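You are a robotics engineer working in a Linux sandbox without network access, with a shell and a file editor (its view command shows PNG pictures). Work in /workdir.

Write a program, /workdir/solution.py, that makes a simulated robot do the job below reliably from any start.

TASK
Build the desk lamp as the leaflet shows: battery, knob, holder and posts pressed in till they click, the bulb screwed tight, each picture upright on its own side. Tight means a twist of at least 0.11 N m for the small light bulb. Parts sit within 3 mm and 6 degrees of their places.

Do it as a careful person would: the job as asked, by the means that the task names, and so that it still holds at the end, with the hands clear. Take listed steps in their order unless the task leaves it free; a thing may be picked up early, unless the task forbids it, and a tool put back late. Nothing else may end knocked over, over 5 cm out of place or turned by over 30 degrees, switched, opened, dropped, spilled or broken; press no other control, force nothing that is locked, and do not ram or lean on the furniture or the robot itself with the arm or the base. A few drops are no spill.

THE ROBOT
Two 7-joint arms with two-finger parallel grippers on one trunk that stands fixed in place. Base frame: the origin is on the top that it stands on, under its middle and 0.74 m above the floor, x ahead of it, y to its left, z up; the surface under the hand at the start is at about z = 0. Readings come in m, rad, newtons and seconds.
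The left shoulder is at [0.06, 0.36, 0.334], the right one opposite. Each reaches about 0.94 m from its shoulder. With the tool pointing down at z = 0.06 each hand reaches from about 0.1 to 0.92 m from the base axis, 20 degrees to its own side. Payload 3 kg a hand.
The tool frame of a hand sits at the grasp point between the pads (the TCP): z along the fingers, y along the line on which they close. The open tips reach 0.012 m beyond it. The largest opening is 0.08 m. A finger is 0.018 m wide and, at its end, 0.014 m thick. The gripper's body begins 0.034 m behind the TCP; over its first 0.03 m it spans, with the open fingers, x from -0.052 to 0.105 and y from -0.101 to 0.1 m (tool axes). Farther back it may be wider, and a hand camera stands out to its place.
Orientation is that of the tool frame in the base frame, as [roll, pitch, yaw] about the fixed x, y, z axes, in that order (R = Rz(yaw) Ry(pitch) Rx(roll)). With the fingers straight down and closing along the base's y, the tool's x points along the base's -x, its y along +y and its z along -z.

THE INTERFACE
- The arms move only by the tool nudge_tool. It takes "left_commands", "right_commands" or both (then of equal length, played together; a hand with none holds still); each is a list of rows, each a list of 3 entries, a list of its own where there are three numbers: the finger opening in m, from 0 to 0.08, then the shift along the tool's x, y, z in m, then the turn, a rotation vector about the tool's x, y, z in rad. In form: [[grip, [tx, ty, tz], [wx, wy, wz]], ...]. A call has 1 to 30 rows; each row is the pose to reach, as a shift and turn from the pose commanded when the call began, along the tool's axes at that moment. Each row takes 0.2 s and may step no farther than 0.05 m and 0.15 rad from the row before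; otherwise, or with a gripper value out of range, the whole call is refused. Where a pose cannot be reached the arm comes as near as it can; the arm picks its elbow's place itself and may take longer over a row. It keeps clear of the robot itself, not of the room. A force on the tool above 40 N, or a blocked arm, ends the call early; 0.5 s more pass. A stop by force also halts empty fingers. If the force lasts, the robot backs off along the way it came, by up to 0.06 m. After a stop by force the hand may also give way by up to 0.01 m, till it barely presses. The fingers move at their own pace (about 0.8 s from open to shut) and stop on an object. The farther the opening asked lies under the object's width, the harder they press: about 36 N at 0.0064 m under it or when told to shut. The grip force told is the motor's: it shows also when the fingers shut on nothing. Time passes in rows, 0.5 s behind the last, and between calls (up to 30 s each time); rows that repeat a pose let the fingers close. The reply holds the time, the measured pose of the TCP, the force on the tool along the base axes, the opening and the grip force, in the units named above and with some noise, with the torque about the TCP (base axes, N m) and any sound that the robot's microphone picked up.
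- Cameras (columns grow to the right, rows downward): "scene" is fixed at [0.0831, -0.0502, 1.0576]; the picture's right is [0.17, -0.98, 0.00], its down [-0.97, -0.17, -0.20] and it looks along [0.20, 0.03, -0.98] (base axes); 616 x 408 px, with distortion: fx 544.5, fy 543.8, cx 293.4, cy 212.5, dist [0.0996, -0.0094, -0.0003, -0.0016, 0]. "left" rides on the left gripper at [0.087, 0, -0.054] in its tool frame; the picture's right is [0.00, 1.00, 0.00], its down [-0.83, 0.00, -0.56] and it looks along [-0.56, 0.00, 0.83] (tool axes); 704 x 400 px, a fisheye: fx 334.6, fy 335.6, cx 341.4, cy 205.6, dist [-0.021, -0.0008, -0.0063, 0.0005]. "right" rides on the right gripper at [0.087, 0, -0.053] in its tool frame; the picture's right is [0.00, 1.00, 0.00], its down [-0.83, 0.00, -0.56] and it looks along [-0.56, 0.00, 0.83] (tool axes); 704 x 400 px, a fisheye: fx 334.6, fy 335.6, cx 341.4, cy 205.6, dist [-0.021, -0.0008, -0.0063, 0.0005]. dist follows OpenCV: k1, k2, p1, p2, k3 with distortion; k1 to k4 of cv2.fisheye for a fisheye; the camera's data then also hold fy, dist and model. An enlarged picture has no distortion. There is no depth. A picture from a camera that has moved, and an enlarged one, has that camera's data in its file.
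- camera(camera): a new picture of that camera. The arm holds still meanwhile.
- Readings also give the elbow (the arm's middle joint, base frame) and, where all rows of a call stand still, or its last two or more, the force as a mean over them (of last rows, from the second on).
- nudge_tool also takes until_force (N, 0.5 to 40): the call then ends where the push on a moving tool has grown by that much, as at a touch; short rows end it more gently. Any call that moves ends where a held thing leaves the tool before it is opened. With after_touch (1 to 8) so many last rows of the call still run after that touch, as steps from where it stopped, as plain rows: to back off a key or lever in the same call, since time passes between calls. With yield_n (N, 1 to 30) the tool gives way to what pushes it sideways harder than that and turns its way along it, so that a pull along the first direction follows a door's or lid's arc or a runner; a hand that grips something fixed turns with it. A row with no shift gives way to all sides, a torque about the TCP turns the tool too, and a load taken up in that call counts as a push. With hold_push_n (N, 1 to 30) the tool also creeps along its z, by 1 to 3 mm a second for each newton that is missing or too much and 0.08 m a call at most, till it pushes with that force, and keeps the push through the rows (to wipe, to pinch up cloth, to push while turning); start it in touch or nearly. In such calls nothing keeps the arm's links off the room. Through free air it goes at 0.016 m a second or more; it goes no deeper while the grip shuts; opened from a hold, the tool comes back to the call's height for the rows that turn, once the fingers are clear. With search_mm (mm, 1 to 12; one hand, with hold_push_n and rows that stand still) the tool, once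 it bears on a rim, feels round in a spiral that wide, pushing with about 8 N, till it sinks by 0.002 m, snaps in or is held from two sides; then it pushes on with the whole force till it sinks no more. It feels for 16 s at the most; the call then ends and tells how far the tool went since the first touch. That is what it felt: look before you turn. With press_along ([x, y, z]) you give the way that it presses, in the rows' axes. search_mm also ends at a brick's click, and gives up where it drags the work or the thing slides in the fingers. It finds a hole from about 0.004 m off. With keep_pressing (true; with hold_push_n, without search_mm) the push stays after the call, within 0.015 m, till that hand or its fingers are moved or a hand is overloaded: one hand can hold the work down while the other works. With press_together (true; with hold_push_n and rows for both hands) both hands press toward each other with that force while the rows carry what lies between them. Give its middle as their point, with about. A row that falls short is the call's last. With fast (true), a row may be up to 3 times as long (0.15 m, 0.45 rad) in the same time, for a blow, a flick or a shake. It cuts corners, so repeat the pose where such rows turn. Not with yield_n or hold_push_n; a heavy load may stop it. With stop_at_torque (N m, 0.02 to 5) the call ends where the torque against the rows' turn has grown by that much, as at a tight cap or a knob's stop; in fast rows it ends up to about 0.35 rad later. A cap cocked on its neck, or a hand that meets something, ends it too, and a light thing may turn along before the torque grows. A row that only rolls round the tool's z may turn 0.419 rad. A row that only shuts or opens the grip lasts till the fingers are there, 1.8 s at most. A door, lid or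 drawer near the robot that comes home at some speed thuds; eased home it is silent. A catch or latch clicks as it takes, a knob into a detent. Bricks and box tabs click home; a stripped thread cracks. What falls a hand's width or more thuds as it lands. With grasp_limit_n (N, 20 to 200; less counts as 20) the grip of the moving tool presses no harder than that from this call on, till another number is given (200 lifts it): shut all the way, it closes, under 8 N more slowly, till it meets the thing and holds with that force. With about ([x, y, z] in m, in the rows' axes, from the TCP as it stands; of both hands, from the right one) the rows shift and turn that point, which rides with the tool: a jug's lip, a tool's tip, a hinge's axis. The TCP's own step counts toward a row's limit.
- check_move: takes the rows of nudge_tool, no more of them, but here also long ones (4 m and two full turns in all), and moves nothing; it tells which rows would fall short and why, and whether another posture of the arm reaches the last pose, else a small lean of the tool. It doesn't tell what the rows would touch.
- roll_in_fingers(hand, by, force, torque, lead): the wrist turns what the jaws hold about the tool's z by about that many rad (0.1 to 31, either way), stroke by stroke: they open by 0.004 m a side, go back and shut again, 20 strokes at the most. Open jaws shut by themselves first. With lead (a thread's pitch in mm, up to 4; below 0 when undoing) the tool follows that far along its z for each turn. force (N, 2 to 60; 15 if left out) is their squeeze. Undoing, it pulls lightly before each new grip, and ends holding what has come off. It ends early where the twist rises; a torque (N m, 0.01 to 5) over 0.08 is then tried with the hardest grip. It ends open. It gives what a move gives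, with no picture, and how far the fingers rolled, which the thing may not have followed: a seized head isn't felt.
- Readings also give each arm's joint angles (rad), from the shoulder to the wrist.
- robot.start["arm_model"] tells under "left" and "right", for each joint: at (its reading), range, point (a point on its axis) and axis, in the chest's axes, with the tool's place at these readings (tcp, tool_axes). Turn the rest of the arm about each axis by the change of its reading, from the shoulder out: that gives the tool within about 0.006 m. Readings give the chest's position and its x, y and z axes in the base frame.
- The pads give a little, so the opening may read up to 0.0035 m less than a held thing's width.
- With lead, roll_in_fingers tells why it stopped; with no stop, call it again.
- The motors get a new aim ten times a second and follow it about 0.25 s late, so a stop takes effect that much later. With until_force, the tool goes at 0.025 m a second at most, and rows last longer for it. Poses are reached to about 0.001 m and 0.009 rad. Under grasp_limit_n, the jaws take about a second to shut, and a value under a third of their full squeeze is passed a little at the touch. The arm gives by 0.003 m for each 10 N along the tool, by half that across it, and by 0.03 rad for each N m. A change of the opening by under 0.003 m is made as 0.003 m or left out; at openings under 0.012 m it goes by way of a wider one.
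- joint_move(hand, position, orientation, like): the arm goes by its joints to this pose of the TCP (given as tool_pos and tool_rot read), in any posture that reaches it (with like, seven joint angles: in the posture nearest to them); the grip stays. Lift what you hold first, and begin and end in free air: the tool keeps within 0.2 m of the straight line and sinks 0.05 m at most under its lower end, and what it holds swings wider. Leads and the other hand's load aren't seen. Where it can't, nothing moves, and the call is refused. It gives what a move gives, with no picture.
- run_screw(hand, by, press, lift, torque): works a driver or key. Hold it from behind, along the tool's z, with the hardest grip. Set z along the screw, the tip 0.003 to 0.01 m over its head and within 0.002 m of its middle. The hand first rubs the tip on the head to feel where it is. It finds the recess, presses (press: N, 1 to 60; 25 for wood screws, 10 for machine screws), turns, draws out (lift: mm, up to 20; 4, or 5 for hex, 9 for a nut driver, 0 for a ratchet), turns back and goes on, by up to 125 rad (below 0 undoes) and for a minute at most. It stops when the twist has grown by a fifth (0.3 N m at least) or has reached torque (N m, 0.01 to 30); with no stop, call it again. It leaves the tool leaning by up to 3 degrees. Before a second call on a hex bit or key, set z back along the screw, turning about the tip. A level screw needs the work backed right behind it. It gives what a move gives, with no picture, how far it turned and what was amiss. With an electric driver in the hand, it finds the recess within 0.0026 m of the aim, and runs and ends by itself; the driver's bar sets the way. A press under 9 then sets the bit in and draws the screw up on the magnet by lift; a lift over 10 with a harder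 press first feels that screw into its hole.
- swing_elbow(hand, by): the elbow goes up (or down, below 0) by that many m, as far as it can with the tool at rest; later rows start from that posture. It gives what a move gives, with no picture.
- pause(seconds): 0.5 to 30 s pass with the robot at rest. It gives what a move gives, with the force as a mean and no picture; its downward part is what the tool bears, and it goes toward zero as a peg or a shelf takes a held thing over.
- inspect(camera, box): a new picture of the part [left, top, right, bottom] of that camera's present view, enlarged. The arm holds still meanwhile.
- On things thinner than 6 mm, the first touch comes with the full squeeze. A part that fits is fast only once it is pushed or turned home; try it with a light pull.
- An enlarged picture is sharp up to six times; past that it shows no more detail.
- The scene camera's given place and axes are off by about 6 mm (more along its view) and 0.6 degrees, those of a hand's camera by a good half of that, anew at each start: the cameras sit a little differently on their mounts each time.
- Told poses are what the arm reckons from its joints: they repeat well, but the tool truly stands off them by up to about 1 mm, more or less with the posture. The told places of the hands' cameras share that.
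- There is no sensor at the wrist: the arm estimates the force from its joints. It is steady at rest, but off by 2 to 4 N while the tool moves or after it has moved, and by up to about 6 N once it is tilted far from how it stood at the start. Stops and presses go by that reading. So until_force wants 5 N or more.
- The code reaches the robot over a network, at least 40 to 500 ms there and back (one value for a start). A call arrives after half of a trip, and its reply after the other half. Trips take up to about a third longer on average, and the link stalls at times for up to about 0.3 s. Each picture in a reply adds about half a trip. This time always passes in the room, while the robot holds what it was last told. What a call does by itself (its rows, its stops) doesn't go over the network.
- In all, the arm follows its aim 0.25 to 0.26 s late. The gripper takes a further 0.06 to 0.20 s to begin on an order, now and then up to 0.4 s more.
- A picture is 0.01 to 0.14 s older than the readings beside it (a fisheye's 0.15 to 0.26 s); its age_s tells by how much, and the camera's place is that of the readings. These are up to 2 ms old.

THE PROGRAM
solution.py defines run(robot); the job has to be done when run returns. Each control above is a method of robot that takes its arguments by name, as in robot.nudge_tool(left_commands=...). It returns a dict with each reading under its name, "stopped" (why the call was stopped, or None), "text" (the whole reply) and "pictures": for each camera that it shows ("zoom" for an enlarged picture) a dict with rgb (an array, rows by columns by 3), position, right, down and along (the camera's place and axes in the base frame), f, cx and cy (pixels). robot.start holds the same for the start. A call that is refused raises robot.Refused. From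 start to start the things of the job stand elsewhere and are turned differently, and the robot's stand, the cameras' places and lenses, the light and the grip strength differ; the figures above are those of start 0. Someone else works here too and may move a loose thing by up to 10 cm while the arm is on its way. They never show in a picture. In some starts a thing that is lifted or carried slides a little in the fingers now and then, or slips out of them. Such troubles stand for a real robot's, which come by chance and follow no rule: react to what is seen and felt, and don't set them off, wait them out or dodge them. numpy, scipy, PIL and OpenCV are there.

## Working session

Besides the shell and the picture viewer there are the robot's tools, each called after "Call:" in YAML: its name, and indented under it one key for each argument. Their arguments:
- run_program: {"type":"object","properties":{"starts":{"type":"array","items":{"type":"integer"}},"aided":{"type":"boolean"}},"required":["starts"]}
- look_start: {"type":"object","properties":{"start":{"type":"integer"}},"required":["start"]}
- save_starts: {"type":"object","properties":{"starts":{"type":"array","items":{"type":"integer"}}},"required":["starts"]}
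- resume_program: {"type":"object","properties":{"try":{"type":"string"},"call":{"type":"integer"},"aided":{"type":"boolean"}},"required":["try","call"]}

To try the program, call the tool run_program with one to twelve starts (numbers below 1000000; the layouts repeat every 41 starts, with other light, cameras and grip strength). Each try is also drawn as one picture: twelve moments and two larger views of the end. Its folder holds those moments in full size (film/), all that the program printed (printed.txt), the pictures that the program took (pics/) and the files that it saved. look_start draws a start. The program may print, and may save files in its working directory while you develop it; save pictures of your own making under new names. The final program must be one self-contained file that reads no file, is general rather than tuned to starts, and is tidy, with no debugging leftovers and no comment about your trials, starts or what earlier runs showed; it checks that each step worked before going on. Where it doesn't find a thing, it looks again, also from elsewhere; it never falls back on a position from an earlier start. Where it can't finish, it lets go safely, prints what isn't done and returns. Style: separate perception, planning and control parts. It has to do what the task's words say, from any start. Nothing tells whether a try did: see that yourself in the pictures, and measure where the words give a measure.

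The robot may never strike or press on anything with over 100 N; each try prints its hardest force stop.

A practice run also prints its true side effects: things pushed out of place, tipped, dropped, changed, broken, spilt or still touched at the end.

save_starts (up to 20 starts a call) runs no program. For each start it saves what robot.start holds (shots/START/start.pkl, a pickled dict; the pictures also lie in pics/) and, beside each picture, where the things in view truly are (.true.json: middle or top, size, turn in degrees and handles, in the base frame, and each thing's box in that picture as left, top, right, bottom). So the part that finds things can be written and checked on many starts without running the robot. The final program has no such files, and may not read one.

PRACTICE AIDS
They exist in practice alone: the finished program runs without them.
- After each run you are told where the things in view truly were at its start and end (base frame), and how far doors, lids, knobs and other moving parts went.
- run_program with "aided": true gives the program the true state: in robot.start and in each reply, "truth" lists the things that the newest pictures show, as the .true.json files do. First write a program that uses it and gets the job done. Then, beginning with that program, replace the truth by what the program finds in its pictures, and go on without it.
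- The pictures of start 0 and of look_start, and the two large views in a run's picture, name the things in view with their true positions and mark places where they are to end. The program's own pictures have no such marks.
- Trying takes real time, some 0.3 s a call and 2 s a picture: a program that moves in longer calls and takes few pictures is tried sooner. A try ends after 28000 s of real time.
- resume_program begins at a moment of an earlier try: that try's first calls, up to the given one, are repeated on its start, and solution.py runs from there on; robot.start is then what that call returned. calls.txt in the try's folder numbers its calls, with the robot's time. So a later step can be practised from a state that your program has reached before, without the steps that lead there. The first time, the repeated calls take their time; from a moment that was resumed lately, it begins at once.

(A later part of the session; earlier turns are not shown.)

```bash
cd /workdir/dev; cat p8_scout.py p9_build.py x_debug.py build.sh resume.sh log.sh dw.py
```

```text
# ======================================================================================
# Control: looking round, and keeping track of things
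# ======================================================================================

UNSURVEYED = Shape(Solid(box((100, 800), 1100, (0, 270))),
                   bulk=[box((100, 560), 1100, (0, 135)), box((560, 800), 1100, (0, 270))])
LOOSE = {"base": BASE, "stand": FULL_STAND, "rack": FULL_RACK, "roof": ROOF,
         "battery": BATTERY, "knob": KNOB, "holder": HOLDER, "bulb": BULB}
SURVEYS = [
    [("right", (0.33, -0.25), 0.0, 0.0), ("right", (0.43, -0.05), 0.0, 0.2),
     ("left", (0.43, 0.1), 0.0, 0.2), ("left", (0.33, 0.33), 0.0, 0.0)],
    [("left", (0.2, 0.1), -1.6, 0.3), ("right", (0.2, -0.1), 1.6, 0.3),
     ("right", (0.42, -0.3), -1.2, 0.4), ("left", (0.42, 0.3), 1.2, 0.4)]]
NEARLY = (0.004, 0.004, 0.8 * MM, 0.008, 0.008, 0.05, 0.0)
IN_HAND = (0.002, 0.4 * MM, 0.002, 0.012, 0.05, 0.02, 0.0)


class Scout:
    """Takes the cameras to where they are needed and puts what they show into the world."""

    def __init__(self, crew):
        self.crew, self.world = crew, crew.world

    def wide_views(self, survey):
        views = []
        for hand, (x, y), azimuth, slant in survey:
            cameras = [camera_pose((x, y, 0), distance, azimuth + more, slant)
                       for distance in (0.55, 0.5) for more in (0, 0.4, -0.4)]
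            for _, _, posture in self.crew.vantages(hand, cameras)[:1]:
                self.crew.travel(hand, posture)
                views.append((hand, self.crew.look(hand)))
        return views

    def survey(self):
        """Finds everything on the table, and calibrates the cameras on the lamp's base."""
        self.world.put("unsurveyed", Thing(UNSURVEYED, np.eye(4)))
        for arm in self.crew.arms.values():
            arm.glide(shift(-0.05, 0, 0.42 - arm.pose[2, 3]) @ arm.aim, 0.045)
        shots, found, calibrated = [], {}, False
        for survey in SURVEYS:
            shots += self.wide_views(survey)
            views = [view for _, view in shots]
            found = found or find_things(views, {"base": BASE}, [])
            if found and not calibrated:
                for hand in HANDS:
                    correction, found["base"] = self.calibrate(hand, found["base"])
                    for view in [view for owner, view in shots if owner == hand]:
                        view.pose = view.pose @ correction
                calibrated = True
            if found:
                found |= find_things(views, {n: s for n, s in LOOSE.items() if n not in found}, list(found.values()))
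            if len(found) == len(LOOSE):
                break
        else:
            raise Setback(f"not found: {', '.join(name for name in LOOSE if name not in found)}")
        for name, thing in found.items():
            self.world.put(name, thing)
        self.world.put("stand", Thing(STAND, found["stand"].pose))
        for name, place in zip(POST_NAMES, STAND_PLACES):
            self.world.put(name, Thing(POST, found["stand"].pose @ shift(*np.array(place) * MM)), "stand")
        self.world.right_wall = (right_edge(views) or self.world.right_wall) + 0.005
        self.world.put("leaflet", find_leaflet(views) or Thing(UNSURVEYED, shift(0, 0, -0.135)))
        self.world.take("unsurveyed")
        self.read_rack()

    def calibrate(self, hand, base):
        """Views the base from several sides; returns the correction made to the camera's mount, and the base."""
        cameras = [camera_pose(base.middle, distance, azimuth, slant) for azimuth in np.arange(-3, 3.2, 0.4)
                   for distance, slant in ((0.3, 0.05), (0.3, 0.35), (0.33, 0.6))]
        vantages, views = self.crew.vantages(hand, cameras), []
        for count in (4, 3, 3):
            chosen = []
            for _ in range(min(count, len(vantages))):
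                taken = [view.pose for view in views] + [camera for _, camera, _ in chosen]
                novelty = [min([gap(camera, c)[1] + 5 * gap(camera, c)[0] for c in taken], default=0) - 1.5 * cost
                           for cost, camera, _ in vantages]
                chosen.append(vantages.pop(int(np.argmax(novelty))))
            for _, _, posture in sorted(chosen, key=lambda vantage: vantage[2][6]):
                self.crew.travel(hand, posture)
                views.append(self.crew.look(hand, base.corners))
            if result := calibrate(views, base):
                self.crew.eyes[hand].mount = self.crew.eyes[hand].mount @ result[0]
                return result[0], Thing(BASE, result[1])
        raise Setback(f"the {hand} camera can't be calibrated")

    def read_rack(self):
        """Looks at the panels' faces to tell which is which."""
        rack, views = self.world.things["rack"], []
        cameras = [camera_pose(rack.middle, 0.42, yaw_of(rack.pose) + side + more, slant)
                   for side in (-math.pi / 2, math.pi / 2) for more in (0, 0.35, -0.35) for slant in (0.5, 0.75)]
        options = [(cost + camera[2, 3] * 5, hand, posture) for hand in HANDS
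                   for cost, camera, posture in self.crew.vantages(hand, cameras)]
        for _, hand, posture in sorted(options, key=lambda option: option[0])[:4]:
            self.crew.travel(hand, posture)
            views.append(self.crew.look(hand, rack.corners))
            rack = Thing(RACK, refine(views, rack, rack.pose, NEARLY, 0.005)[0])
            if panels := panels_in(rack, views):
                self.world.put("rack", rack)
                for name, thing in panels.items():
                    self.world.put(name, thing, "rack")
                return
        raise Setback("the panels can't be told apart")

    def locate(self, hand, name):
        """Measures, from where the hand is, a thing that should be near its known pose."""
        thing, arm = self.world.things[name], self.crew.arms[hand]
        blockers = self.world.others(name) + ([arm.held] if arm.load else [])
        if name == "base" and "post 4" in self.world.riders(name):
            thing = joined(thing, *[self.world.things[n] for n in POST_NAMES])
            blockers = self.world.others(name, *POST_NAMES) + ([arm.held] if arm.load else [])
        pose, match = settle(self.crew.look(hand, thing.corners), thing, NEARLY, 0.004, blockers)
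        if match < 0.55 and thing.shape in STANCES:
            view = self.crew.look(hand, thing.middle + box(*[0.1 + thing.shape.radius] * 2, 0.02))
            find = spot(view, thing.shape, thing.middle, 0.06, blockers)
            if find.score > 0.5:
                pose, match = settle(self.crew.look(hand, find.thing.corners), find.thing, NEARLY, 0.003, blockers)
        if match < 0.3:
            raise Lost(f"the {name} isn't where it was")
        self.world.move(name, pose)
        return pose

    def gauge(self, hand):
        """Measures how the hand's load sits in its fingers."""
        arm = self.crew.arms[hand]
        view = self.crew.look(hand, arm.held.corners)
        pose, match = refine([view], arm.held, arm.pose, IN_HAND, 0.002)
        if match < 0.3:
            raise Lost(f"the {hand} hand's load isn't where it was")
        arm.load.pose = inv(arm.pose) @ pose

    def gauge_panel(self, hand):
        """Measures a held panel, which its own camera sees edge on, with the other camera as well."""
        arm, helper = self.crew.arms[hand], OTHER[hand]
        held, lamp = arm.held, self.world.whole("base")
        target = held.middle - (0, 0, 0.05)
        cameras = [camera_pose(target, distance, yaw_of(held.pose) + side + more, slant) for side in (-math.pi / 2, math.pi / 2)
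                   for more in (0, 0.45, -0.45, 0.85, -0.85) for distance in (0.4, 0.5) for slant in (0.7, 0.9, 1.1)]
        vantages = self.crew.vantages(helper, cameras, alone=False)
        _, _, posture = min(vantages, key=lambda v: v[0] - 4 * abs(v[1][:3, 2] @ held.pose[:3, 1]))
        self.crew.travel(helper, posture, alone=False)
        view = self.crew.look(helper, np.vstack([held.corners, lamp.corners]))
        seen, match = refine([view], lamp, lamp.pose, (0.003,) * 3 + (0.006,) * 3 + (0,), 0.003, [held])
        view.pose = lamp.pose @ inv(seen) @ view.pose
        pose, match = refine([view], held, arm.pose, (0.003, 0, 0.003, 0, 0.05, 0, 0), 0.004, [lamp])
        own = self.crew.look(hand, held.corners)
        pose, match = refine([view, own], Thing(held.shape, pose), arm.pose, (0.001, 0.3 * MM, 0.001, 0.008, 0.01, 0.008, 0), 1 * MM)
        arm.load.pose = inv(arm.pose) @ pose


# ======================================================================================
# Control: building the lamp
# ======================================================================================

class Builder:
    """Brings part after part from where it lies to its seat."""

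    TOUCH, PRESS = 8.0, 32.0

    def __init__(self, robot):
        self.crew = Crew(robot)
        self.scout = Scout(self.crew)
        self.world, self.tactics, self.arms = self.crew.world, self.crew.tactics, self.crew.arms

    def close_on(self, arm, part, grasp, pose):
        """Goes straight in to the grasp and shuts the fingers."""
        tool = pose @ grasp.pose
        arm.grip = grasp.opening
        arm.steer(tool @ shift(z=-0.035))
        if arm.steer(tool, until_force=self.TOUCH)["stopped"]:
            arm.glide(arm.aim @ shift(z=-0.04))
            raise Lost(f"the fingers met something on their way to the {part.name}")
        arm.set_grip(0.0)
        arm.link.rest()
        in_hand = inv(arm.pose) @ pose
        in_hand[1, 3] -= apply(in_hand, grasp.pose[:3, 3])[1]
        arm.load = Thing(part.shape, in_hand)

    def let_go(self, arm, grasp, away):
        arm.set_grip(grasp.opening)
        arm.load = None
        arm.glide(away)

    def pick(self, part, reach):
        arm = self.arms[reach.hand]
        arm.set_grip(0.06)
        self.crew.travel(reach.hand, reach.posture)
        self.scout.locate(reach.hand, "rack" if self.world.carriers[part.name] == "rack" else part.name)
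        pose = self.world.things[part.name].pose
        distance, angle = gap(pose @ reach.grasp.pose, reach.tool)
        if distance > 0.005 or angle > 0.1:
            return
        self.close_on(arm, part, reach.grasp, pose)
        self.world.take(part.name)
        arm.glide(shift(z=0.045) @ arm.aim, 0.012)

    def put_down(self, part, reach):
        arm = self.arms[reach.hand]
        self.crew.travel(reach.hand, reach.posture)
        self.scout.gauge(reach.hand)
        arm.steer(shift(z=-0.5 * MM) @ reach.pose @ inv(arm.load.pose), until_force=6.0)
        self.world.put(part.name, Thing(part.shape, reach.pose))
        self.let_go(arm, reach.grasp, arm.aim @ shift(z=-0.06))

    def hand_over(self, part, give, take):
        giver, taker = self.arms[give.hand], self.arms[take.hand]
        self.crew.travel(give.hand, give.posture)
        giver.steer(give.tool)
        taker.set_grip(0.06)
        self.crew.travel(take.hand, take.posture, alone=False)
        self.scout.gauge(give.hand)
        view = self.crew.look(take.hand, giver.held.corners)
        pose, match = refine([view], giver.held, giver.held.pose, (0.002,) * 3 + (0.01,) * 3 + (0,), 0.003)
        self.close_on(taker, part, take.grasp, pose)
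        self.let_go(giver, give.grasp, giver.aim @ shift(z=-0.06))

    def seat(self, part, reach):
        arm = self.arms[reach.hand]
        seat = inv(self.world.things["base"].pose) @ reach.pose
        self.crew.travel(reach.hand, reach.posture)

        def above(height):
            return shift(z=height) @ self.world.things["base"].pose @ seat @ inv(arm.load.pose)

        for height in (0.012, 0.003):
            self.scout.locate(arm.hand, "base")
            self.scout.gauge_panel(arm.hand) if part.fit == "slide" else self.scout.gauge(arm.hand)
            arm.steer(above(part.entry + height))
        arm.steer(above(part.entry + 0.001))
        arm.steer(above(-0.001), until_force=self.TOUCH)
        arm.link.rest()
        if part.fit == "click":
            arm.steer(above(-0.012), 0.002, until_force=self.PRESS)
        arm.relax()
        if part.fit == "screw":
            self.screw(arm, reach.grasp)
        self.world.put(part.name, Thing(part.shape, self.world.things["base"].pose @ seat), "base")
        self.let_go(arm, reach.grasp, shift(z=0.06) @ arm.aim)

    def screw(self, arm, grasp):
        axis, stops = arm.pose, 0
        for _ in range(10):
            axis[2, 3] = arm.pose[2, 3]
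            arm.set_grip(grasp.opening)
            axis = axis @ turn(z=np.clip(arm.chain.roll_to(arm.joints, -1.7), -3, 3))
            arm.steer(axis)
            arm.set_grip(0.0)
            for _ in range(2):
                reply = arm.play([arm.aim @ turn(z=0.055 * (k + 1)) for k in range(27)], hold_push_n=12.0, stop_at_torque=0.25)
                if reply["stopped"]:
                    break
            axis = axis @ turn(z=step_of(inv(axis) @ arm.pose)[5])
            stops = stops + 1 if reply["stopped"] else 0
            if stops == 2:
                break
        arm.aim = arm.pose

    def advance(self, part, finals):
        """Takes the part one step further; True once it is seated."""
        arm = next((arm for arm in self.arms.values() if arm.load), None)
        if arm is None:
            reach, _ = self.tactics.pick(part, self.world.things[part.name].pose, finals)
            if reach is None:
                raise Setback(f"no grasp is free for the {part.name}")
            self.pick(part, reach)
            return False
        held = Grasp(inv(arm.load.pose), arm.width)
        if reach := cheapest(self.tactics.seatings(part, arm.hand, [held])):
            self.seat(part, reach)
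            return True
        if meeting := self.tactics.meeting(part, arm.hand, held, finals):
            self.hand_over(part, *meeting)
        elif reach := self.tactics.resting_place(part, arm.hand, held, finals):
            self.put_down(part, reach)
        else:
            raise Setback(f"there is no way on with the {part.name}")
        return False

    def fit(self, part):
        finals = self.tactics.final_grasps(part)
        for _ in range(8):
            if self.advance(part, finals):
                return


def run(robot):
    builder = Builder(robot)
    builder.scout.survey()
    for part in STEPS:
        builder.fit(part)
    for hand in HANDS:
        builder.crew.park(hand)


# ---- development hooks (not part of the final program) ----
import pickle, time, sys, traceback, os
np.set_printoptions(precision=2, suppress=True, linewidth=170)
_D = dict(calls=0, fits=0, crew=None, t0=time.time())
def _who(n=2):
    f = sys._getframe(n); names = []
    while f and len(names) < 6:
        if f.f_code.co_name not in ('act', 'play', 'glide', 'steer', 'swing', '_act', '<module>', 'run', '_run', 'wrapper'): names.append(f.f_code.co_name)
        f = f.f_back
    return names[0] if names else ''
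_act0 = Link.act
def _act(self, control, **a):
    _D['calls'] += 1
    r = _act0(self, control, **a)
    hand = a.get('hand') or ('left' if 'left_commands' in a else 'right' if 'right_commands' in a else _D.get('hand', 'left'))
    _D['hand'] = hand
    extra = {k: v[:60] if isinstance(v, str) else v for k, v in r.items() if k not in _D.setdefault('keys', set(self.robot.start)) and k not in ('truth',) and 'mean force' not in k and 'joints allow' not in k and not k.startswith('stopped')}
    opts = {k: v for k, v in a.items() if k not in ('left_commands', 'right_commands', 'position', 'orientation', 'like', 'hand', 'seconds')}
    rows = a.get(hand + '_commands')
    print('%4d %6.1f %-9s %-5s %-10s' % (_D['calls'], r['clock'], _who(), hand, control[:10]), np.array(r[hand + '_tool_pos']) * 1e3, 'F', np.array(r[hand + '_force']).round(1),
          'Mz %.2f w %.1f g %.0f' % (r[hand + '_torque'][2], r[hand + '_grip_width'] * 1e3, r[hand + '_grasp_force']),
          ('rows %d %s' % (len(rows), np.r_[rows[-1][1], rows[-1][2]] * 1e3)) if rows else '', opts or '', extra or '', (r['stopped'] or '').replace('the force on the tool changed by as much as was asked', 'force').split('; the commanded')[0])
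    with open('texts.txt', 'a') as f: f.write('--- %d %s\n%s\n' % (_D['calls'], control, r['text']))
    return r
Link.act = _act
_snap0 = Eye.snap
def _snap(self, *a, **k):
    v = _snap0(self, *a, **k); _D['calls'] += 1; v.call = _D['calls']; v.hand = self.arm.hand; v.tool = self.arm.pose
    return v
Eye.snap = _snap
def _name(shape):
    for k, v in list(globals().items()) + list(PANELS.items()):
        if v is shape: return k
    return shape.pieces and [(type(p).__name__, p.points, p.colour, p.traced) for p in shape.pieces]
_refine0 = refine
def refine(views, thing, frame, spread, reach, blockers=()):
    pose, match = _refine0(views, thing, frame, spread, reach, blockers)
    who = sys._getframe(1).f_code.co_name
    who = sys._getframe(2).f_code.co_name if who == 'settle' else who
    if who not in ('spot', 'find_leaflet'):
        _D['fits'] += 1; v = views[-1]
        d = step_of(inv(frame) @ pose @ inv(thing.pose) @ frame)
        print('     fit %d (call %d) %s %s match %.2f moved' % (_D['fits'], v.call, who, str(_name(thing.shape))[:8], match), d * 1e3)
        with open('fits.pkl', 'ab') as f:
            pickle.dump(dict(n=_D['fits'], call=v.call, who=who, shape=_name(thing.shape), prior=thing.pose, pose=pose, frame=frame, spread=spread, reach=reach, match=match,
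                             blockers=[(_name(b.shape), b.pose) for b in blockers], hands=[(_name(b.shape), b.pose) for b in v.hands], cam=v.pose, f=v.f, c=v.centre, tool=v.tool,
                             balance=v.balance, jpg=cv2.imencode('.jpg', v.rgb, [cv2.IMWRITE_JPEG_QUALITY, 97])[1]), f)
    return pose, match
_fit0 = Builder.fit
def _fit(self, part):
    _D['crew'] = self.crew
    c = self.crew
    print('=====', part.name, 'after call', _D['calls'], 'cpu %.0f real %.0f' % (time.process_time(), time.time() - _D['t0']))
    state = dict(things={n: (_name(t.shape), t.pose) for n, t in c.world.things.items()}, carriers=dict(c.world.carriers), wall=c.world.right_wall, calls=_D['calls'],
                 eyes={h: (e.mount, e.balance, {k: v for k, v in e.lens.items()}) for h, e in c.eyes.items()}, start={k: v for k, v in c.link.robot.start.items() if k != 'pictures'} if 'start' not in _D else _D['start'],
                 grips={h: a.grip for h, a in c.arms.items()}, part=part.name)
    pickle.dump(state, open('state_%s.pkl' % part.name.replace(' ', ''), 'wb'))
    return _fit0(self, part)
Builder.fit = _fit
def _shape(n): return PANELS[n] if n in PANELS else globals()[n]
def restore(robot, path):
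    st = pickle.load(open(path, 'rb')); _D['start'] = st['start']; _D['calls'] = st['calls']
    now = dict(robot.start)
    robot.start.setdefault('arm_model', st['start']['arm_model'])
    robot.start['pictures'] = {h: st['eyes'][h][2] for h in HANDS}
    for k, v in st['start'].items(): robot.start.setdefault(k, v)
    b = Builder(robot); c = b.crew
    c.link.act('pause', seconds=.5)
    for h in HANDS:
        c.eyes[h].mount, c.eyes[h].balance, _ = st['eyes'][h]; c.arms[h].grip = st['grips'][h]; c.arms[h].aim = c.arms[h].pose
    for n, (s, p) in st['things'].items(): c.world.put(n, Thing(_shape(s), p), st['carriers'][n])
    c.world.right_wall = st['wall']
    return b, [p.name for p in STEPS].index(st['part'])
#!/bin/bash
# usage: build.sh extra-files...
cd /workdir/dev; cat p[0-9]_*.py "$@" > ../solution.py; python3 -m py_compile ../solution.py
#!/bin/bash
# usage: resume.sh run part [last-part] [extra files]   -> builds a solution that goes on from the saved state
cd /workdir/dev; run=$1; part=$2; last=$3; shift 3
cat > /tmp/x_resume.py <<EOF
def run(robot):
    builder, k = restore(robot, '/workdir/runs/$run/state_$part.pkl')
    for part in STEPS[k:]:
        builder.fit(part)
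        if part.name.replace(' ', '') == '$last': break
    pickle.dump(0, open('end.pkl', 'wb'))
    try: Builder.fit(builder, STEPS[STEPS.index(part) + 1]) if False else None
    except Exception: pass
    for hand in HANDS: builder.crew.park(hand)
EOF
./build.sh x_debug.py /tmp/x_resume.py "$@"
python3 -c "
import pickle; print('resume at call', pickle.load(open('/workdir/runs/$run/state_$part.pkl','rb'))['calls'])"
#!/bin/bash
# usage: log.sh run [from-pattern] [to-pattern]
f=/workdir/runs/$1/printed.txt
sed -n "/${2:-.}/,/${3:-ZZZZ}/p" $f | grep -v "joint_move.*g [0-9]* *$\|pause" | sed -E 's/nudge_tool //; s/stopped in row ([0-9]+) \((left|right) hand\): /STOP\1 /g; s/the force on the tool changed by as much as was asked[^{]*/force /; s/\{.STOP[^,}]*//; s/ +/ /g; s/\[ /[/g; s/until_force/uf/' | cut -c1-${W:-210}
import pickle,json,sys,time,glob
for _f in ['p0_geo','p1_shapes','p2_kit','p3_vision','p4_find','p5_plan','p6_moves']: exec(open(f'/workdir/dev/{_f}.py').read())
np.set_printoptions(precision=2,suppress=True,linewidth=170)
def _shape(n): return Shape(*[globals()[t](p/MM,c,tr) for t,p,c,tr in n]) if isinstance(n,list) else PANELS[n] if n in PANELS else globals()[n]
def state(path):
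    st=pickle.load(open(path,'rb')); C={h:Chain(st['start'],h) for h in HANDS}; W=World([c.shoulder for c in C.values()])
    for n,(s,p) in st['things'].items(): W.put(n,Thing(_shape(s),p),st['carriers'][n])
    W.right_wall=st['wall']; return W,Tactics(Planner(W,C))
def plot(W,balls=None,f='/workdir/tmp/a.png',k=800):
    im=np.full((int(.9*k),int(1.3*k),3),255,'u1'); px=lambda p:np.c_[(.65-p[:,1])*k,(.82-p[:,0])*k].astype(np.int32)
    for P,b in W.boxes()[2:]:
        c=apply(P,b); cv2.polylines(im,[cv2.convexHull(px(c))],True,(0,0,0) if c[:,2].max()>.05 else (0,140,0),1)
    for n,t in W.things.items(): cv2.putText(im,n,tuple(px(t.middle[None])[0].tolist()),0,.35,(200,0,0))
    if balls is not None:
        for b in balls: cv2.circle(im,tuple(px(b[None,:3])[0].tolist()),int(b[3]*k),(0,0,255),1)
    if f: cv2.imwrite(f,im)
    return im
PART={p.name:p for p in STEPS}
def fits(run):
    out=[]
    with open(f'/workdir/runs/{run}/fits.pkl','rb') as f:
        while True:
            try: out.append(pickle.load(f))
            except EOFError: return {o['n']:o for o in out}
def fview(o):
    return View(dict(rgb=cv2.imdecode(o['jpg'],1),f=o['f'],cx=o['c'][0],cy=o['c'][1]),o['cam'],o['balance'],[Thing(_shape(n),p) for n,p in o['hands']])
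def fblock(o): return [Thing(_shape(n),p) for n,p in o['blockers']]
def G(im,gam=.55): return (255*(im[...,::-1]/255.)**gam).astype('u1')
def draw(v,items,im=None):
    im=G(v.rgb).copy() if im is None else im
    for shape,pose,b in items:
        L=outline(v,shape,inv(v.pose)@pose,b,500)
        for p,r in zip(L.pixels,L.rim): cv2.circle(im,tuple((p*16).round().astype(int)),14,(0,255,255) if r else (255,0,255),-1,cv2.LINE_AA,4)
    return im
def tile(ims,cols,w=None):
    if w: ims=[cv2.resize(i,(w,int(w*i.shape[0]/i.shape[1])),interpolation=cv2.INTER_AREA) for i in ims]
    H=max(i.shape[0] for i in ims); Wd=max(i.shape[1] for i in ims); ims=[np.pad(i,((0,H-i.shape[0]),(0,Wd-i.shape[1]),(0,0))) for i in ims]
    while len(ims)%cols: ims.append(ims[0]*0)
    cv2.imwrite('/workdir/tmp/a.png',np.vstack([np.hstack(ims[i:i+cols]) for i in range(0,len(ims),cols)]))
def show(run,ns,cols=3,w=520):
    F=fits(run); ims=[]
    for n in ns:
        o=F[n]; v=fview(o); im=draw(v,[(_shape(o['shape']),o['pose'],fblock(o))]); cv2.putText(im,'%d %s %.2f'%(n,o['who'],o['match']),(8,28),0,.9,(255,255,255),2); ims.append(im)
    tile(ims,cols,w)
if __name__=='__main__' and len(sys.argv)>2 and sys.argv[0].endswith('dw.py'): show(sys.argv[1],eval(sys.argv[2]),*map(int,sys.argv[3:]))
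```

```bash
cd /workdir; ls runs; ls runs/014_start1 runs/014_start1/film runs/014_start1/pics | head -80; head -40 runs/014_start1/printed.txt | cut -c1-200; grep -n "" runs/014_start1/calls.txt | sed -n 398,416p | cut -c1-400
```

```text
002_start0
003_start0
004_start0
005_start5
005_start6
005_start9
006_start0
007_start12
008_start1
008_start10
008_start2
008_start3
008_start4
008_start5
008_start6
008_start7
008_start8
008_start9
009_start1
010_start1
011_start1
012_start1
013_start1
014_start1
runs/014_start1:
calls.txt
film
film.png
fits.pkl
pics
printed.txt
solution.py
state_rocket.pkl
state_tree.pkl
texts.txt

runs/014_start1/film:
00_412s.png
01_487s.png
02_513s.png
03_513s.png
04_541s.png
05_570s.png
06_601s.png
07_633s.png
08_668s.png
09_668s.png
10_704s.png
11_727s.png

runs/014_start1/pics:
452_zoom.json
452_zoom.png
460_zoom.json
460_zoom.png
473_zoom.json
473_zoom.png
477_zoom.json
477_zoom.png
478_zoom.json
478_zoom.png
481_zoom.json
481_zoom.png
484_zoom.json
484_zoom.png
485_zoom.json
485_zoom.png
504_zoom.json
504_zoom.png
 405  644.9 restore   left  pause      [330.4 341.9 469.8] F [-0.6  0.6 -0.7] Mz -0.02 w 23.3 g 0    
===== tree after call 405 cpu 1 real 228
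 406  646.4 set_grip  left  nudge_tool [330.4 341.9 469.8] F [-0.6  0.7 -0.7] Mz -0.04 w 60.5 g 0 rows 1 [0. 0. 0. 0. 0. 0.]   
 407  648.4 travel    right joint_move [435.8 -98.5 417. ] F [ 0.3 -0.7 -1.9] Mz -0.20 w 26.9 g 0    
 408  650.1 travel    right joint_move [ 329.4 -342.1  600.3] F [ 2.7 -0.1 -0.6] Mz 0.01 w 26.9 g 0    
 409  651.7 travel    right joint_move [ 330.2 -342.2  469.8] F [ 1.8  0.7 -1.1] Mz 0.01 w 26.9 g 0    
 410  655.4 travel    left  joint_move [411.1 489.7 164. ] F [-1.4  0.4  0.7] Mz 0.21 w 60.5 g 0    
 411  656.7 rest      left  pause      [411.  489.7 164. ] F [-1.4  0.3  0.6] Mz 0.20 w 60.5 g 0    
     fit 1 (call 412) locate RACK match 0.93 moved [ 1.92  0.56  0.22  2.    1.12 10.2 ]
 413  658.5 close_on  left  nudge_tool [411.7 489.6 139.8] F [-1.3  0.5  0.1] Mz 0.09 w 14.5 g 0 rows 1 [ 0.2   0.78 24.5   1.99  4.14 -7.27]   
 414  659.7 rest      left  pause      [411.7 489.6 139.8] F [-1.2  0.5  0.1] Mz 0.07 w 14.5 g 0    
 415  661.8 close_on  left  nudge_tool [411.9 489.9 103.9] F [-0.8  0.5  1.8] Mz 0.27 w 14.5 g 0 rows 2 [ 0.17  0.08 35.3  -0.    0.14 -0.27] {'until_force': 8.0}  
 416  662.8 set_grip  left  nudge_tool [411.8 489.9 103.9] F [-0.7  0.5  1.9] Mz 0.24 w 2.5 g 32 rows 1 [0. 0. 0. 0. 0. 0.]   
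 417  664.0 rest      left  pause      [411.8 489.9 103.9] F [-0.8  0.5  1.9] Mz 0.25 w 2.5 g 32    
 418  665.5 pick      left  nudge_tool [411.4 489.6 149.4] F [-0.9  0.9 -0.6] Mz -0.01 w 2.5 g 32 rows 4 [  0.05  -0.07 -45.     0.     0.     0.  ]   
 419  667.7 travel    left  joint_move [411.1 489.2 369.6] F [-0.9  0.9 -0.6] Mz 0.21 w 2.5 g 32    
 420  669.6 travel    left  joint_move [416.4 317.7 338.4] F [-0.6  2.1  0.5] Mz 0.09 w 2.5 g 32    
 421  671.5 travel    left  joint_move [338.8 161.6 302.5] F [-0.3  2.6  0.3] Mz 0.10 w 2.5 g 32    
 422  673.4 travel    left  joint_move [190.8  65.  264.4] F [-0.1  1.5  0.9] Mz 0.05 w 2.5 g 32    
 423  674.6 rest      left  pause      [191.1  65.1 264.4] F [-0.2  1.3  0.7] Mz 0.05 w 2.5 g 32    
     fit 2 (call 424) locate [('Solid match 0.48 moved [ 1.5   0.67  0.23 -0.27  0.05 -6.6 ]
 425  678.0 travel    right joint_move [ 492.4 -161.9  521.4] F [ 1.6 -0.8  0.6] Mz -0.14 w 26.9 g 0    
 426  680.5 travel    right joint_move [534.2  86.7 388.2] F [ 1.2  0.8 -1.7] Mz -0.02 w 26.9 g 0    
 427  681.7 rest      right pause      [534.5  86.4 388.3] F [ 1.4  0.7 -1.9] Mz -0.01 w 26.9 g 0    
     fit 3 (call 428) gauge_panel [('Solid match 0.41 moved [-0.56  0.69 -0.1  -1.16  1.79 -3.99]
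     fit 4 (call 428) gauge_panel tree match 0.92 moved [-0.65  0.    0.83 -0.    1.16 -0.  ]
     fit 5 (call 429) gauge_panel tree match 0.92 moved [ 0.01 -0.13  0.03  0.72  0.03 -4.73]
 430  683.5 seat      left  nudge_tool [192.1  67.1 241.6] F [-1.3  0.8  0.3] Mz 0.21 w 2.5 g 32 rows 1 [ 1.71  1.45 22.2   0.62  0.03  6.54]   
 431  684.7 rest      left  pause      [192.2  67.  242. ] F [-1.4  0.8  0.3] Mz 0.20 w 2.5 g 32    
     fit 6 (call 432) locate [('Solid match 0.51 moved [-0.14  0.55  0.13  0.36 -0.03  4.4 ]
 433  686.8 travel    right joint_move [535.8  89.3 365.3] F [-0.3  0.2 -2. ] Mz 0.04 w 26.9 g 0    
 434  687.9 rest      right pause      [535.9  89.2 365.4] F [-0.1  0.2 -1.8] Mz 0.04 w 26.9 g 0    
     fit 7 (call 435) gauge_panel [('Solid match 0.40 moved [-0.96  0.7  -0.31 -1.12  2.99 -6.58]
     fit 8 (call 435) gauge_panel tree match 0.92 moved [-0.05  0.    0.05 -0.    1.29 -0.  ]
     fit 9 (call 436) gauge_panel tree match 0.93 moved [ 0.03 -0.01 -0.02  0.05 -0.31  0.13]
 437  689.6 seat      left  nudge_tool [192.8  67.5 233.2] F [-1.1  1.   0. ] Mz 0.29 w 2.5 g 32 rows 1 [ 0.21  0.14  8.64  0.7  -0.6   2.02]   
 438  690.8 rest      left  pause      [192.6  67.5 233.3] F [-1.2  1.   0. ] Mz 0.29 w 2.5 g 32    
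 439  691.7 seat      left  nudge_tool [192.2  66.4 231. ] F [-0.8  0.9  0.1] Mz 0.30 w 2.5 g 32 rows 1 [-0.27 -0.29  1.94  0.7  -0.6   2.02]   
 440  692.9 rest      left  pause      [192.2  66.5 231.1] F [-0.9  1.   0.2] Mz 0.31 w 2.5 g 32    
 441  698.4 seat      left  nudge_tool [191.7  67.1 119.9] F [-2.5  0.6  1.7] Mz 0.18 w 2.5 g 32 rows 5 [  0.92   0.11 111.74   0.7   -0.6    2.02] {'until_force': 8.0}  stopped in row 5 (left hand): 
398:398 636.9 s nudge_tool
399:399 638.1 s pause
400:400 639.0 s nudge_tool
401:401 641.0 s nudge_tool
402:402 642.2 s nudge_tool
403:403 643.4 s pause
404:404 643.6 s inspect
405:405 644.9 s pause
406:406 646.4 s nudge_tool
407:407 648.4 s joint_move
408:408 650.1 s joint_move
409:409 651.7 s joint_move
410:410 655.4 s joint_move
411:411 656.7 s pause
412:412 656.9 s inspect
413:413 658.5 s nudge_tool
414:414 659.7 s pause
415:415 661.8 s nudge_tool
416:416 662.8 s nudge_tool
```

```bash
cd /workdir; sed -n '/===== post 4/,$p' runs/011_start1/printed.txt | head -70 | cut -c1-220; python3 -c "
from PIL import Image
a=[Image.open('runs/014_start1/film/'+f) for f in ('07_633s.png','08_668s.png')]
print(a[0].size)
w,h=a[0].size
im=Image.new('RGB',(2*w,h)); im.paste(a[0],(0,0)); im.paste(a[1],(w,0)); im.save('tmp/a.png')"
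```

```text
===== post 4 after call 371 cpu 16 real 567
 372  605.2 set_grip  right nudge_tool [273.6  32.3 184.1] F [ 2.5 -1.3 -2.7] Mz -0.13 w 59.6 g 0 rows 1 [0. 0. 0. 0. 0. 0.]   
 373  607.1 travel    right joint_move [ 436.9 -242.6  178.4] F [ 2.3  0.5 -1.6] Mz -0.06 w 59.6 g 0    
 374  608.3 rest      right pause      [ 437.  -242.6  178.4] F [ 2.7  0.5 -1.3] Mz -0.06 w 59.6 g 0    
     fit 46 (call 375) locate POST match 0.83 moved [ 1.11 -0.66  0.05 -0.01  0.8  -0.72]
 376  609.7 close_on  right nudge_tool [ 437.7 -242.5  152.3] F [ 2.  -0.7  0.1] Mz 0.05 w 26.7 g 0 rows 2 [ 0.92  0.33 25.36  1.41 -0.5   1.24]   
 377  610.9 rest      right pause      [ 437.5 -242.5  152.4] F [ 2.2 -1.  -0.3] Mz 0.06 w 26.7 g 0    
 378  612.9 close_on  right nudge_tool [ 438.  -243.5  118.4] F [-0.3  1.4 -0.5] Mz 0.04 w 26.7 g 0 rows 2 [ 0.45  0.42 34.36  1.41 -0.5   1.24] {'until_force': 8.0}  
 379  614.2 set_grip  right nudge_tool [ 437.9 -243.4  118.4] F [-0.3  1.4 -0.6] Mz 0.04 w 15.8 g 32 rows 1 [0. 0. 0. 0. 0. 0.]   
 380  615.4 rest      right pause      [ 437.9 -243.4  118.4] F [-0.4  1.4 -0.6] Mz 0.04 w 15.8 g 32    
 381  616.9 pick      right nudge_tool [ 438.3 -243.6  163.9] F [ 1.8  0.1 -3.3] Mz -0.22 w 15.8 g 32 rows 4 [  0.07   0.01 -45.     0.     0.     0.  ]   
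 382  620.5 travel    right joint_move [402.3 -55.5 194.5] F [ 2.  -0.7 -1.1] Mz -0.05 w 15.8 g 32    
 383  624.0 travel    right joint_move [267.4 112.6 226.3] F [ 2.1 -1.6 -0.8] Mz -0.35 w 15.8 g 32    
 384  625.1 travel    right joint_move [267.7 113.  166.3] F [ 1.4  1.5 -1.1] Mz -0.01 w 15.8 g 32    
 385  626.3 rest      right pause      [267.9 113.  166.4] F [ 1.6  1.4 -1.1] Mz -0.02 w 15.8 g 32    
     fit 47 (call 386) gauge POST match 0.83 moved [-0.22  0.03  0.07  3.56 -1.76 -1.03]
     fit 48 (call 387) locate BASE match 0.87 moved [ 0.17 -2.28  0.13 -1.   -1.08  0.08]
 388  628.0 seat      right nudge_tool [268.  109.4 143.4] F [ 0.6  1.6 -1.3] Mz 0.05 w 15.8 g 32 rows 1 [ 0.52 -2.69 23.08 -2.14  4.34 -0.47]   
 389  629.2 rest      right pause      [267.7 109.5 143.4] F [ 0.8  0.9 -1.3] Mz 0.03 w 15.8 g 32    
     fit 49 (call 390) gauge POST match 0.82 moved [ 0.01  0.01  0.01 -0.17  0.51 -1.  ]
     fit 50 (call 391) locate BASE match 0.87 moved [ 0.06  0.12 -0.29  0.8   0.85 -0.6 ]
 392  630.7 seat      right nudge_tool [267.9 110.3 133.8] F [ 0.3 -0.2 -1.8] Mz 0.02 w 15.8 g 32 rows 1 [-0.25  0.81  9.34 -0.84 -4.38  1.11]   
 393  631.8 rest      right pause      [267.8 110.3 133.9] F [ 0.3 -0.2 -2. ] Mz 0.02 w 15.8 g 32    
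 394  632.7 seat      right nudge_tool [267.8 110.5 132.4] F [ 2.9 -0.6 -0.7] Mz 0.07 w 15.8 g 33 rows 1 [-0.04  0.04  1.84 -0.83  4.62  1.14]   
 395  633.9 rest      right pause      [267.9 110.5 132.5] F [ 3.  -0.5 -0.8] Mz 0.07 w 15.8 g 32    
 396  635.4 seat      right nudge_tool [267.7 110.7 121.7] F [ 2.6 -0.1 -0.4] Mz 0.02 w 15.8 g 32 rows 1 [ 0.   -0.19 13.44 -0.84 -4.38  1.11] {'until_force': 8.0}  stopped in row 1 (right hand): force
 397  636.6 rest      right pause      [267.7 110.7 121.7] F [ 2.7 -0.3 -0.6] Mz 0.02 w 15.8 g 32    
 398  638.6 seat      right nudge_tool [268.1 111.3 120.5] F [-1.9 -7.6 26.6] Mz -0.02 w 15.8 g 32 rows 7 [-0.13 -0.4  13.64 -0.83 -0.38  1.12] {'until_force': 32.0} {'heard': 'snap'} 
 399  639.8 rest      right pause      [268.1 111.4 120.4] F [-1.5 -7.5 27. ] Mz -0.02 w 15.8 g 32    
 400  640.7 seat      right nudge_tool [268.1 111.1 120.4] F [ 1.  -5.3 19.6] Mz -0.02 w 15.8 g 32 rows 1 [ 0.    0.02 -4.    0.    0.    0.  ]   
 401  642.6 set_grip  right nudge_tool [268.  110.9 120.3] F [ 1.7  0.2 -1.5] Mz 0.05 w 26.7 g 0 rows 1 [0. 0. 0. 0. 0. 0.]   
 402  643.9 let_go    right nudge_tool [268.1 109.7 172. ] F [ 1.3 -0.6 -2.7] Mz -0.20 w 26.7 g 0 rows 3 [  0.04   0.27 -60.     0.     0.     0.  ]   
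 403  645.0 rest      right pause      [268.  109.9 171.7] F [ 1.2 -0.6 -2.5] Mz -0.21 w 26.7 g 0    
     fit 51 (call 404) locate POST match 0.84 moved [ 0.12  0.29  0.31 -0.24  0.14  3.42]
===== tree after call 404 cpu 17 real 625
 405  647.0 set_grip  left  nudge_tool [329.7 341.9 470. ] F [-1.3  1.1  0.3] Mz -0.03 w 60.5 g 0 rows 1 [0. 0. 0. 0. 0. 0.]   
 406  649.8 travel    right joint_move [460.6 -79.1 453.4] F [ 0.7  0.  -2.1] Mz 0.13 w 26.7 g 0    
 407  651.7 travel    right joint_move [ 329.4 -341.7  689.2] F [ 1.8  1.2 -2. ] Mz -0.03 w 26.7 g 0    
 408  653.8 travel    right joint_move [ 330.1 -341.5  469.6] F [ 3.9  2.  -1.3] Mz 0.00 w 26.7 g 0    
 409  657.5 travel    left  joint_move [411.3 489.8 164. ] F [-1.9  0.1 -0.2] Mz 0.09 w 60.5 g 0    
 410  658.7 rest      left  pause      [411.3 489.7 164.1] F [-1.9  0.1 -0.4] Mz 0.10 w 60.5 g 0    
     fit 52 (call 411) locate tree match 0.28 moved [-0.05  0.05 -0.03  0.05  0.32 -6.35]
Traceback (most recent call last):
  File "solution.py", line 1671, in run
    builder.fit(part)
    ~~~~~~~~~~~^^^^^^
  File "solution.py", line 1652, in _fit
    return _fit0(self, part)
  File "solution.py", line 1583, in fit
    if self.advance(part, finals):
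       ~~~~~~~~~~~~^^^^^^^^^^^^^^
  File "solution.py", line 1566, in advance
    self.pick(part, reach)
    ~~~~~~~~~^^^^^^^^^^^^^
  File "solution.py", line 1505, in pick
    pose = self.scout.locate(reach.hand, part.name)
  File "solution.py", line 1454, in locate
    raise Lost(f"the {name} isn't where it was")
<run_path>.Lost: the tree isn't where it was
(640, 400)
```

View /workdir/tmp/a.png

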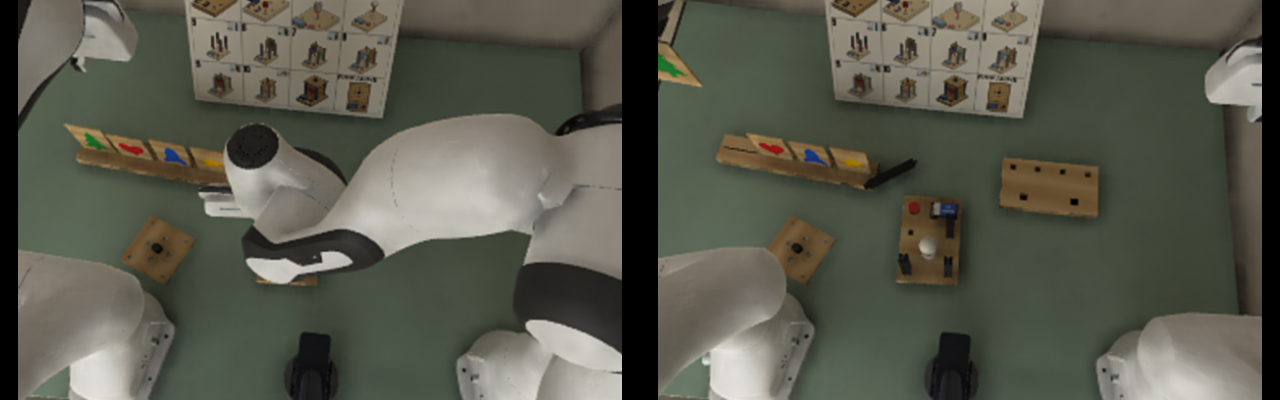

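```bash
cd /workdir; for r in 011 012 013 014; do echo $r; sed -n '394,412p' runs/${r}_start1/calls.txt | tr '\n' ';' ; echo; ls runs/${r}_start1/pics | grep png | tr '\n' ' ' | cut -c1-400; echo; ls runs/${r}_start1/film | tr '\n' ' '; echo; done; sed -n 1,14p runs/013_start1/printed.txt | cut -c1-170;  sed -n 1,14p runs/012_start1/printed.txt | cut -c1-170; grep -A12 -- '--- 407' runs/014_start1/texts.txt | cut -c1-300
```

```text
011
394 632.7 s nudge_tool;395 633.9 s pause;396 635.4 s nudge_tool;397 636.6 s pause;398 638.6 s nudge_tool;399 639.8 s pause;400 640.7 s nudge_tool;401 642.6 s nudge_tool;402 643.9 s nudge_tool;403 645.0 s pause;404 645.2 s inspect;405 647.0 s nudge_tool;406 649.8 s joint_move;407 651.7 s joint_move;408 653.8 s joint_move;409 657.5 s joint_move;410 658.7 s pause;411 658.8 s inspect;
150_zoom.png 158_zoom.png 171_zoom.png 179_zoom.png 180_zoom.png 181_zoom.png 185_zoom.png 204_zoom.png 205_zoom.png 221_zoom.png 222_zoom.png 225_zoom.png 226_zoom.png 240_zoom.png 245_zoom.png 255_zoom.png 266_zoom.png 282_zoom.png 283_zoom.png 298_zoom.png 299_zoom.png 302_zoom.png 303_zoom.png 315_zoom.png 319_zoom.png 329_zoom.png 330_zoom.png 333_zoom.png 335_zoom.png 348_zoom.png 352_zoom.p

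00_200s.png 01_223s.png 02_249s.png 03_263s.png 04_294s.png 05_326s.png 06_363s.png 07_403s.png 08_513s.png 09_541s.png 10_601s.png 11_659s.png 
012


00_200s.png 01_223s.png 02_236s.png 03_263s.png 04_294s.png 05_309s.png 06_345s.png 07_363s.png 08_403s.png 09_449s.png 10_474s.png 11_508s.png 
013


00_412s.png 01_412s.png 02_434s.png 03_434s.png 04_457s.png 05_457s.png 06_482s.png 07_482s.png 08_507s.png 09_507s.png 10_526s.png 11_526s.png 
014
394 631.4 s nudge_tool;395 632.6 s pause;396 633.7 s nudge_tool;397 634.9 s pause;398 636.9 s nudge_tool;399 638.1 s pause;400 639.0 s nudge_tool;401 641.0 s nudge_tool;402 642.2 s nudge_tool;403 643.4 s pause;404 643.6 s inspect;405 644.9 s pause;406 646.4 s nudge_tool;407 648.4 s joint_move;408 650.1 s joint_move;409 651.7 s joint_move;410 655.4 s joint_move;411 656.7 s pause;412 656.9 s inspect;
452_zoom.png 460_zoom.png 473_zoom.png 477_zoom.png 478_zoom.png 481_zoom.png 484_zoom.png 485_zoom.png 504_zoom.png 

00_412s.png 01_487s.png 02_513s.png 03_513s.png 04_541s.png 05_570s.png 06_601s.png 07_633s.png 08_668s.png 09_668s.png 10_704s.png 11_727s.png 
 207  414.2 restore   left  pause      [330.2 341.7 469.8] F [-0.1  0.5 -0.9] Mz 0.03 w 23.3 g 0    
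 208  415.3 set_grip  right nudge_tool [232.6  71.5  83.9] F [ 2.7 -0.8 -0.8] Mz 0.12 w 44.9 g 0 rows 1 [0. 0. 0. 0. 0. 0.]   
 209  416.9 roll      right nudge_tool [232.3  71.6  83.7] F [ 1.8  0.2 -0.7] Mz 0.00 w 44.9 g 0 rows 5 [    0.     0.     0.     0.     0. -1700.]   
 210  418.0 set_grip  right nudge_tool [232.4  71.7  83.8] F [1.6 1.5 0.2] Mz 0.01 w 33.2 g 32 rows 1 [0. 0. 0. 0. 0. 0.]   
EXP shut angle 0.00 yaw -0.242 z 83.8 Fz 0.2 Mz 0.010 q7 -1.55  
 211  421.2 roll      right nudge_tool [233.7  74.3  82.3] F [0.5 3.4 7.8] Mz -0.05 w 33.2 g 33 rows 12 [    0.       0.       0.      -0.       0.   -2883.19] {'hold_pus
EXP turn angle 3.40 yaw 2.641 z 82.3 Fz 7.8 Mz -0.050 q7 1.58  
 212  422.7 set_grip  right nudge_tool [233.7  74.   82.2] F [ 0.   0.7 -2.6] Mz -0.03 w 45.1 g 0 rows 1 [0. 0. 0. 0. 0. 0.]   
 213  425.1 roll      right nudge_tool [232.6  71.6  77.9] F [ 2.7  0.3 -2.9] Mz -0.09 w 45.1 g 0 rows 9 [   0.      0.      0.     -0.     -0.   3003.19]   
 214  427.1 set_grip  right nudge_tool [232.5  71.4  77.8] F [ 1.4  0.5 -1.7] Mz -0.04 w 33.2 g 32 rows 1 [0. 0. 0. 0. 0. 0.]   
EXP shut angle 3.40 yaw -0.365 z 77.8 Fz -1.7 Mz -0.040 q7 -1.39  
 215  430.2 roll      right nudge_tool [233.9  74.4  76.1] F [2.6 3.8 5.5] Mz 0.01 w 33.2 g 32 rows 12 [    0.       0.       0.       0.       0.   -2883.19] {'hold_push
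EXP turn angle 6.80 yaw 2.515 z 76.1 Fz 5.5 Mz 0.010 q7 1.71  
 216  431.7 set_grip  right nudge_tool [233.9  74.4  76.1] F [-0.1 -0.2 -1.3] Mz -0.03 w 45.1 g 0 rows 1 [0. 0. 0. 0. 0. 0.]   
 207  414.2 restore   left  pause      [330.2 341.7 469.8] F [-0.1  0.5 -0.9] Mz 0.03 w 23.3 g 0    
 208  415.3 set_grip  right nudge_tool [232.6  71.5  83.9] F [ 2.7 -0.8 -0.8] Mz 0.12 w 44.9 g 0 rows 1 [0. 0. 0. 0. 0. 0.]   
 209  416.8 roll      right nudge_tool [231.9  72.   83.7] F [ 1.9 -2.3 -1.9] Mz -0.02 w 44.9 g 0 rows 4 [    0.     0.     0.    -0.    -0. -1500.]   
 210  417.8 set_grip  right nudge_tool [232.4  72.   83.9] F [ 2.8  0.4 -2.6] Mz 0.04 w 33.2 g 32 rows 1 [0. 0. 0. 0. 0. 0.]   
EXP shut angle 0.00 yaw -0.445 z 83.9 Fz -2.6 Mz 0.040 q7 -1.36  
 211  419.9 roll      right nudge_tool [232.1  72.8  83.3] F [0.8 0.2 4.9] Mz -0.02 w 33.2 g 32 rows 7 [   0.    0.    0.    0.   -0. 1000.] {'hold_push_n': 6.0, 'stop_at
EXP turn angle 1.00 yaw -1.442 z 83.3 Fz 4.9 Mz -0.020 q7 -0.46  
 212  422.0 roll      right nudge_tool [232.   73.7  83.1] F [1.4 2.7 4.8] Mz -0.08 w 33.2 g 32 rows 7 [   0.    0.    0.    0.    0. 1000.] {'hold_push_n': 6.0, 'stop_at
EXP turn angle 2.00 yaw -2.443 z 83.1 Fz 4.8 Mz -0.080 q7 0.47  
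 213  423.0 roll      right nudge_tool [232.   73.9  83.2] F [ 2.  -1.7 -1.6] Mz -0.04 w 33.2 g 32 rows 7 [   0.    0.    0.   -0.    0. 1000.] {'hold_push_n': 6.0, 'stop
EXP turn angle 2.05 yaw -2.494 z 83.2 Fz -1.6 Mz -0.040 q7 0.52  stopped in row 2 (right hand): the torque grew by the amount asked; th
 214  424.1 set_grip  right nudge_tool [232.   74.   83.2] F [ 2.  -1.2 -2.2] Mz -0.06 w 45.1 g 0 rows 1 [0. 0. 0. 0. 0. 0.]   
 215  425.9 roll      right nudge_tool [231.9  73.8  83.1] F [ 2.4  0.3 -1.8] Mz -0.05 w 45.1 g 0 rows 6 [    0.     0.     0.    -0.    -0. -2017.]   
 216  427.9 set_grip  right nudge_tool [232.   73.8  83.1] F [ 1.5  0.3 -1.5] Mz -0.04 w 33.2 g 32 rows 1 [0. 0. 0. 0. 0. 0.]   
--- 407 joint_move
clock: 648.4
left_tool_pos: [0.3305, 0.3415, 0.4698]
left_tool_rot: [-3.141, 0.0, 3.138]
left_force: [-0.7, 0.6, -0.7]
left_torque: [-0.03, -0.18, 0.0]
left_grip_width: 0.0605
left_grasp_force: 0.1
left_joint angles: [0.063, -0.916, 0.003, 2.48, 0.002, 1.576, 0.063]
left_elbow: [-0.14, 0.372, 0.5919]
right_tool_pos: [0.4358, -0.0985, 0.417]
right_tool_rot: [-3.129, 0.005, -3.11]
right_force: [0.3, -0.7, -1.9]ls: cannot access 'runs/012_start1/pics': No such file or directory
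ls: cannot access 'runs/013_start1/pics': No such file or directory
```

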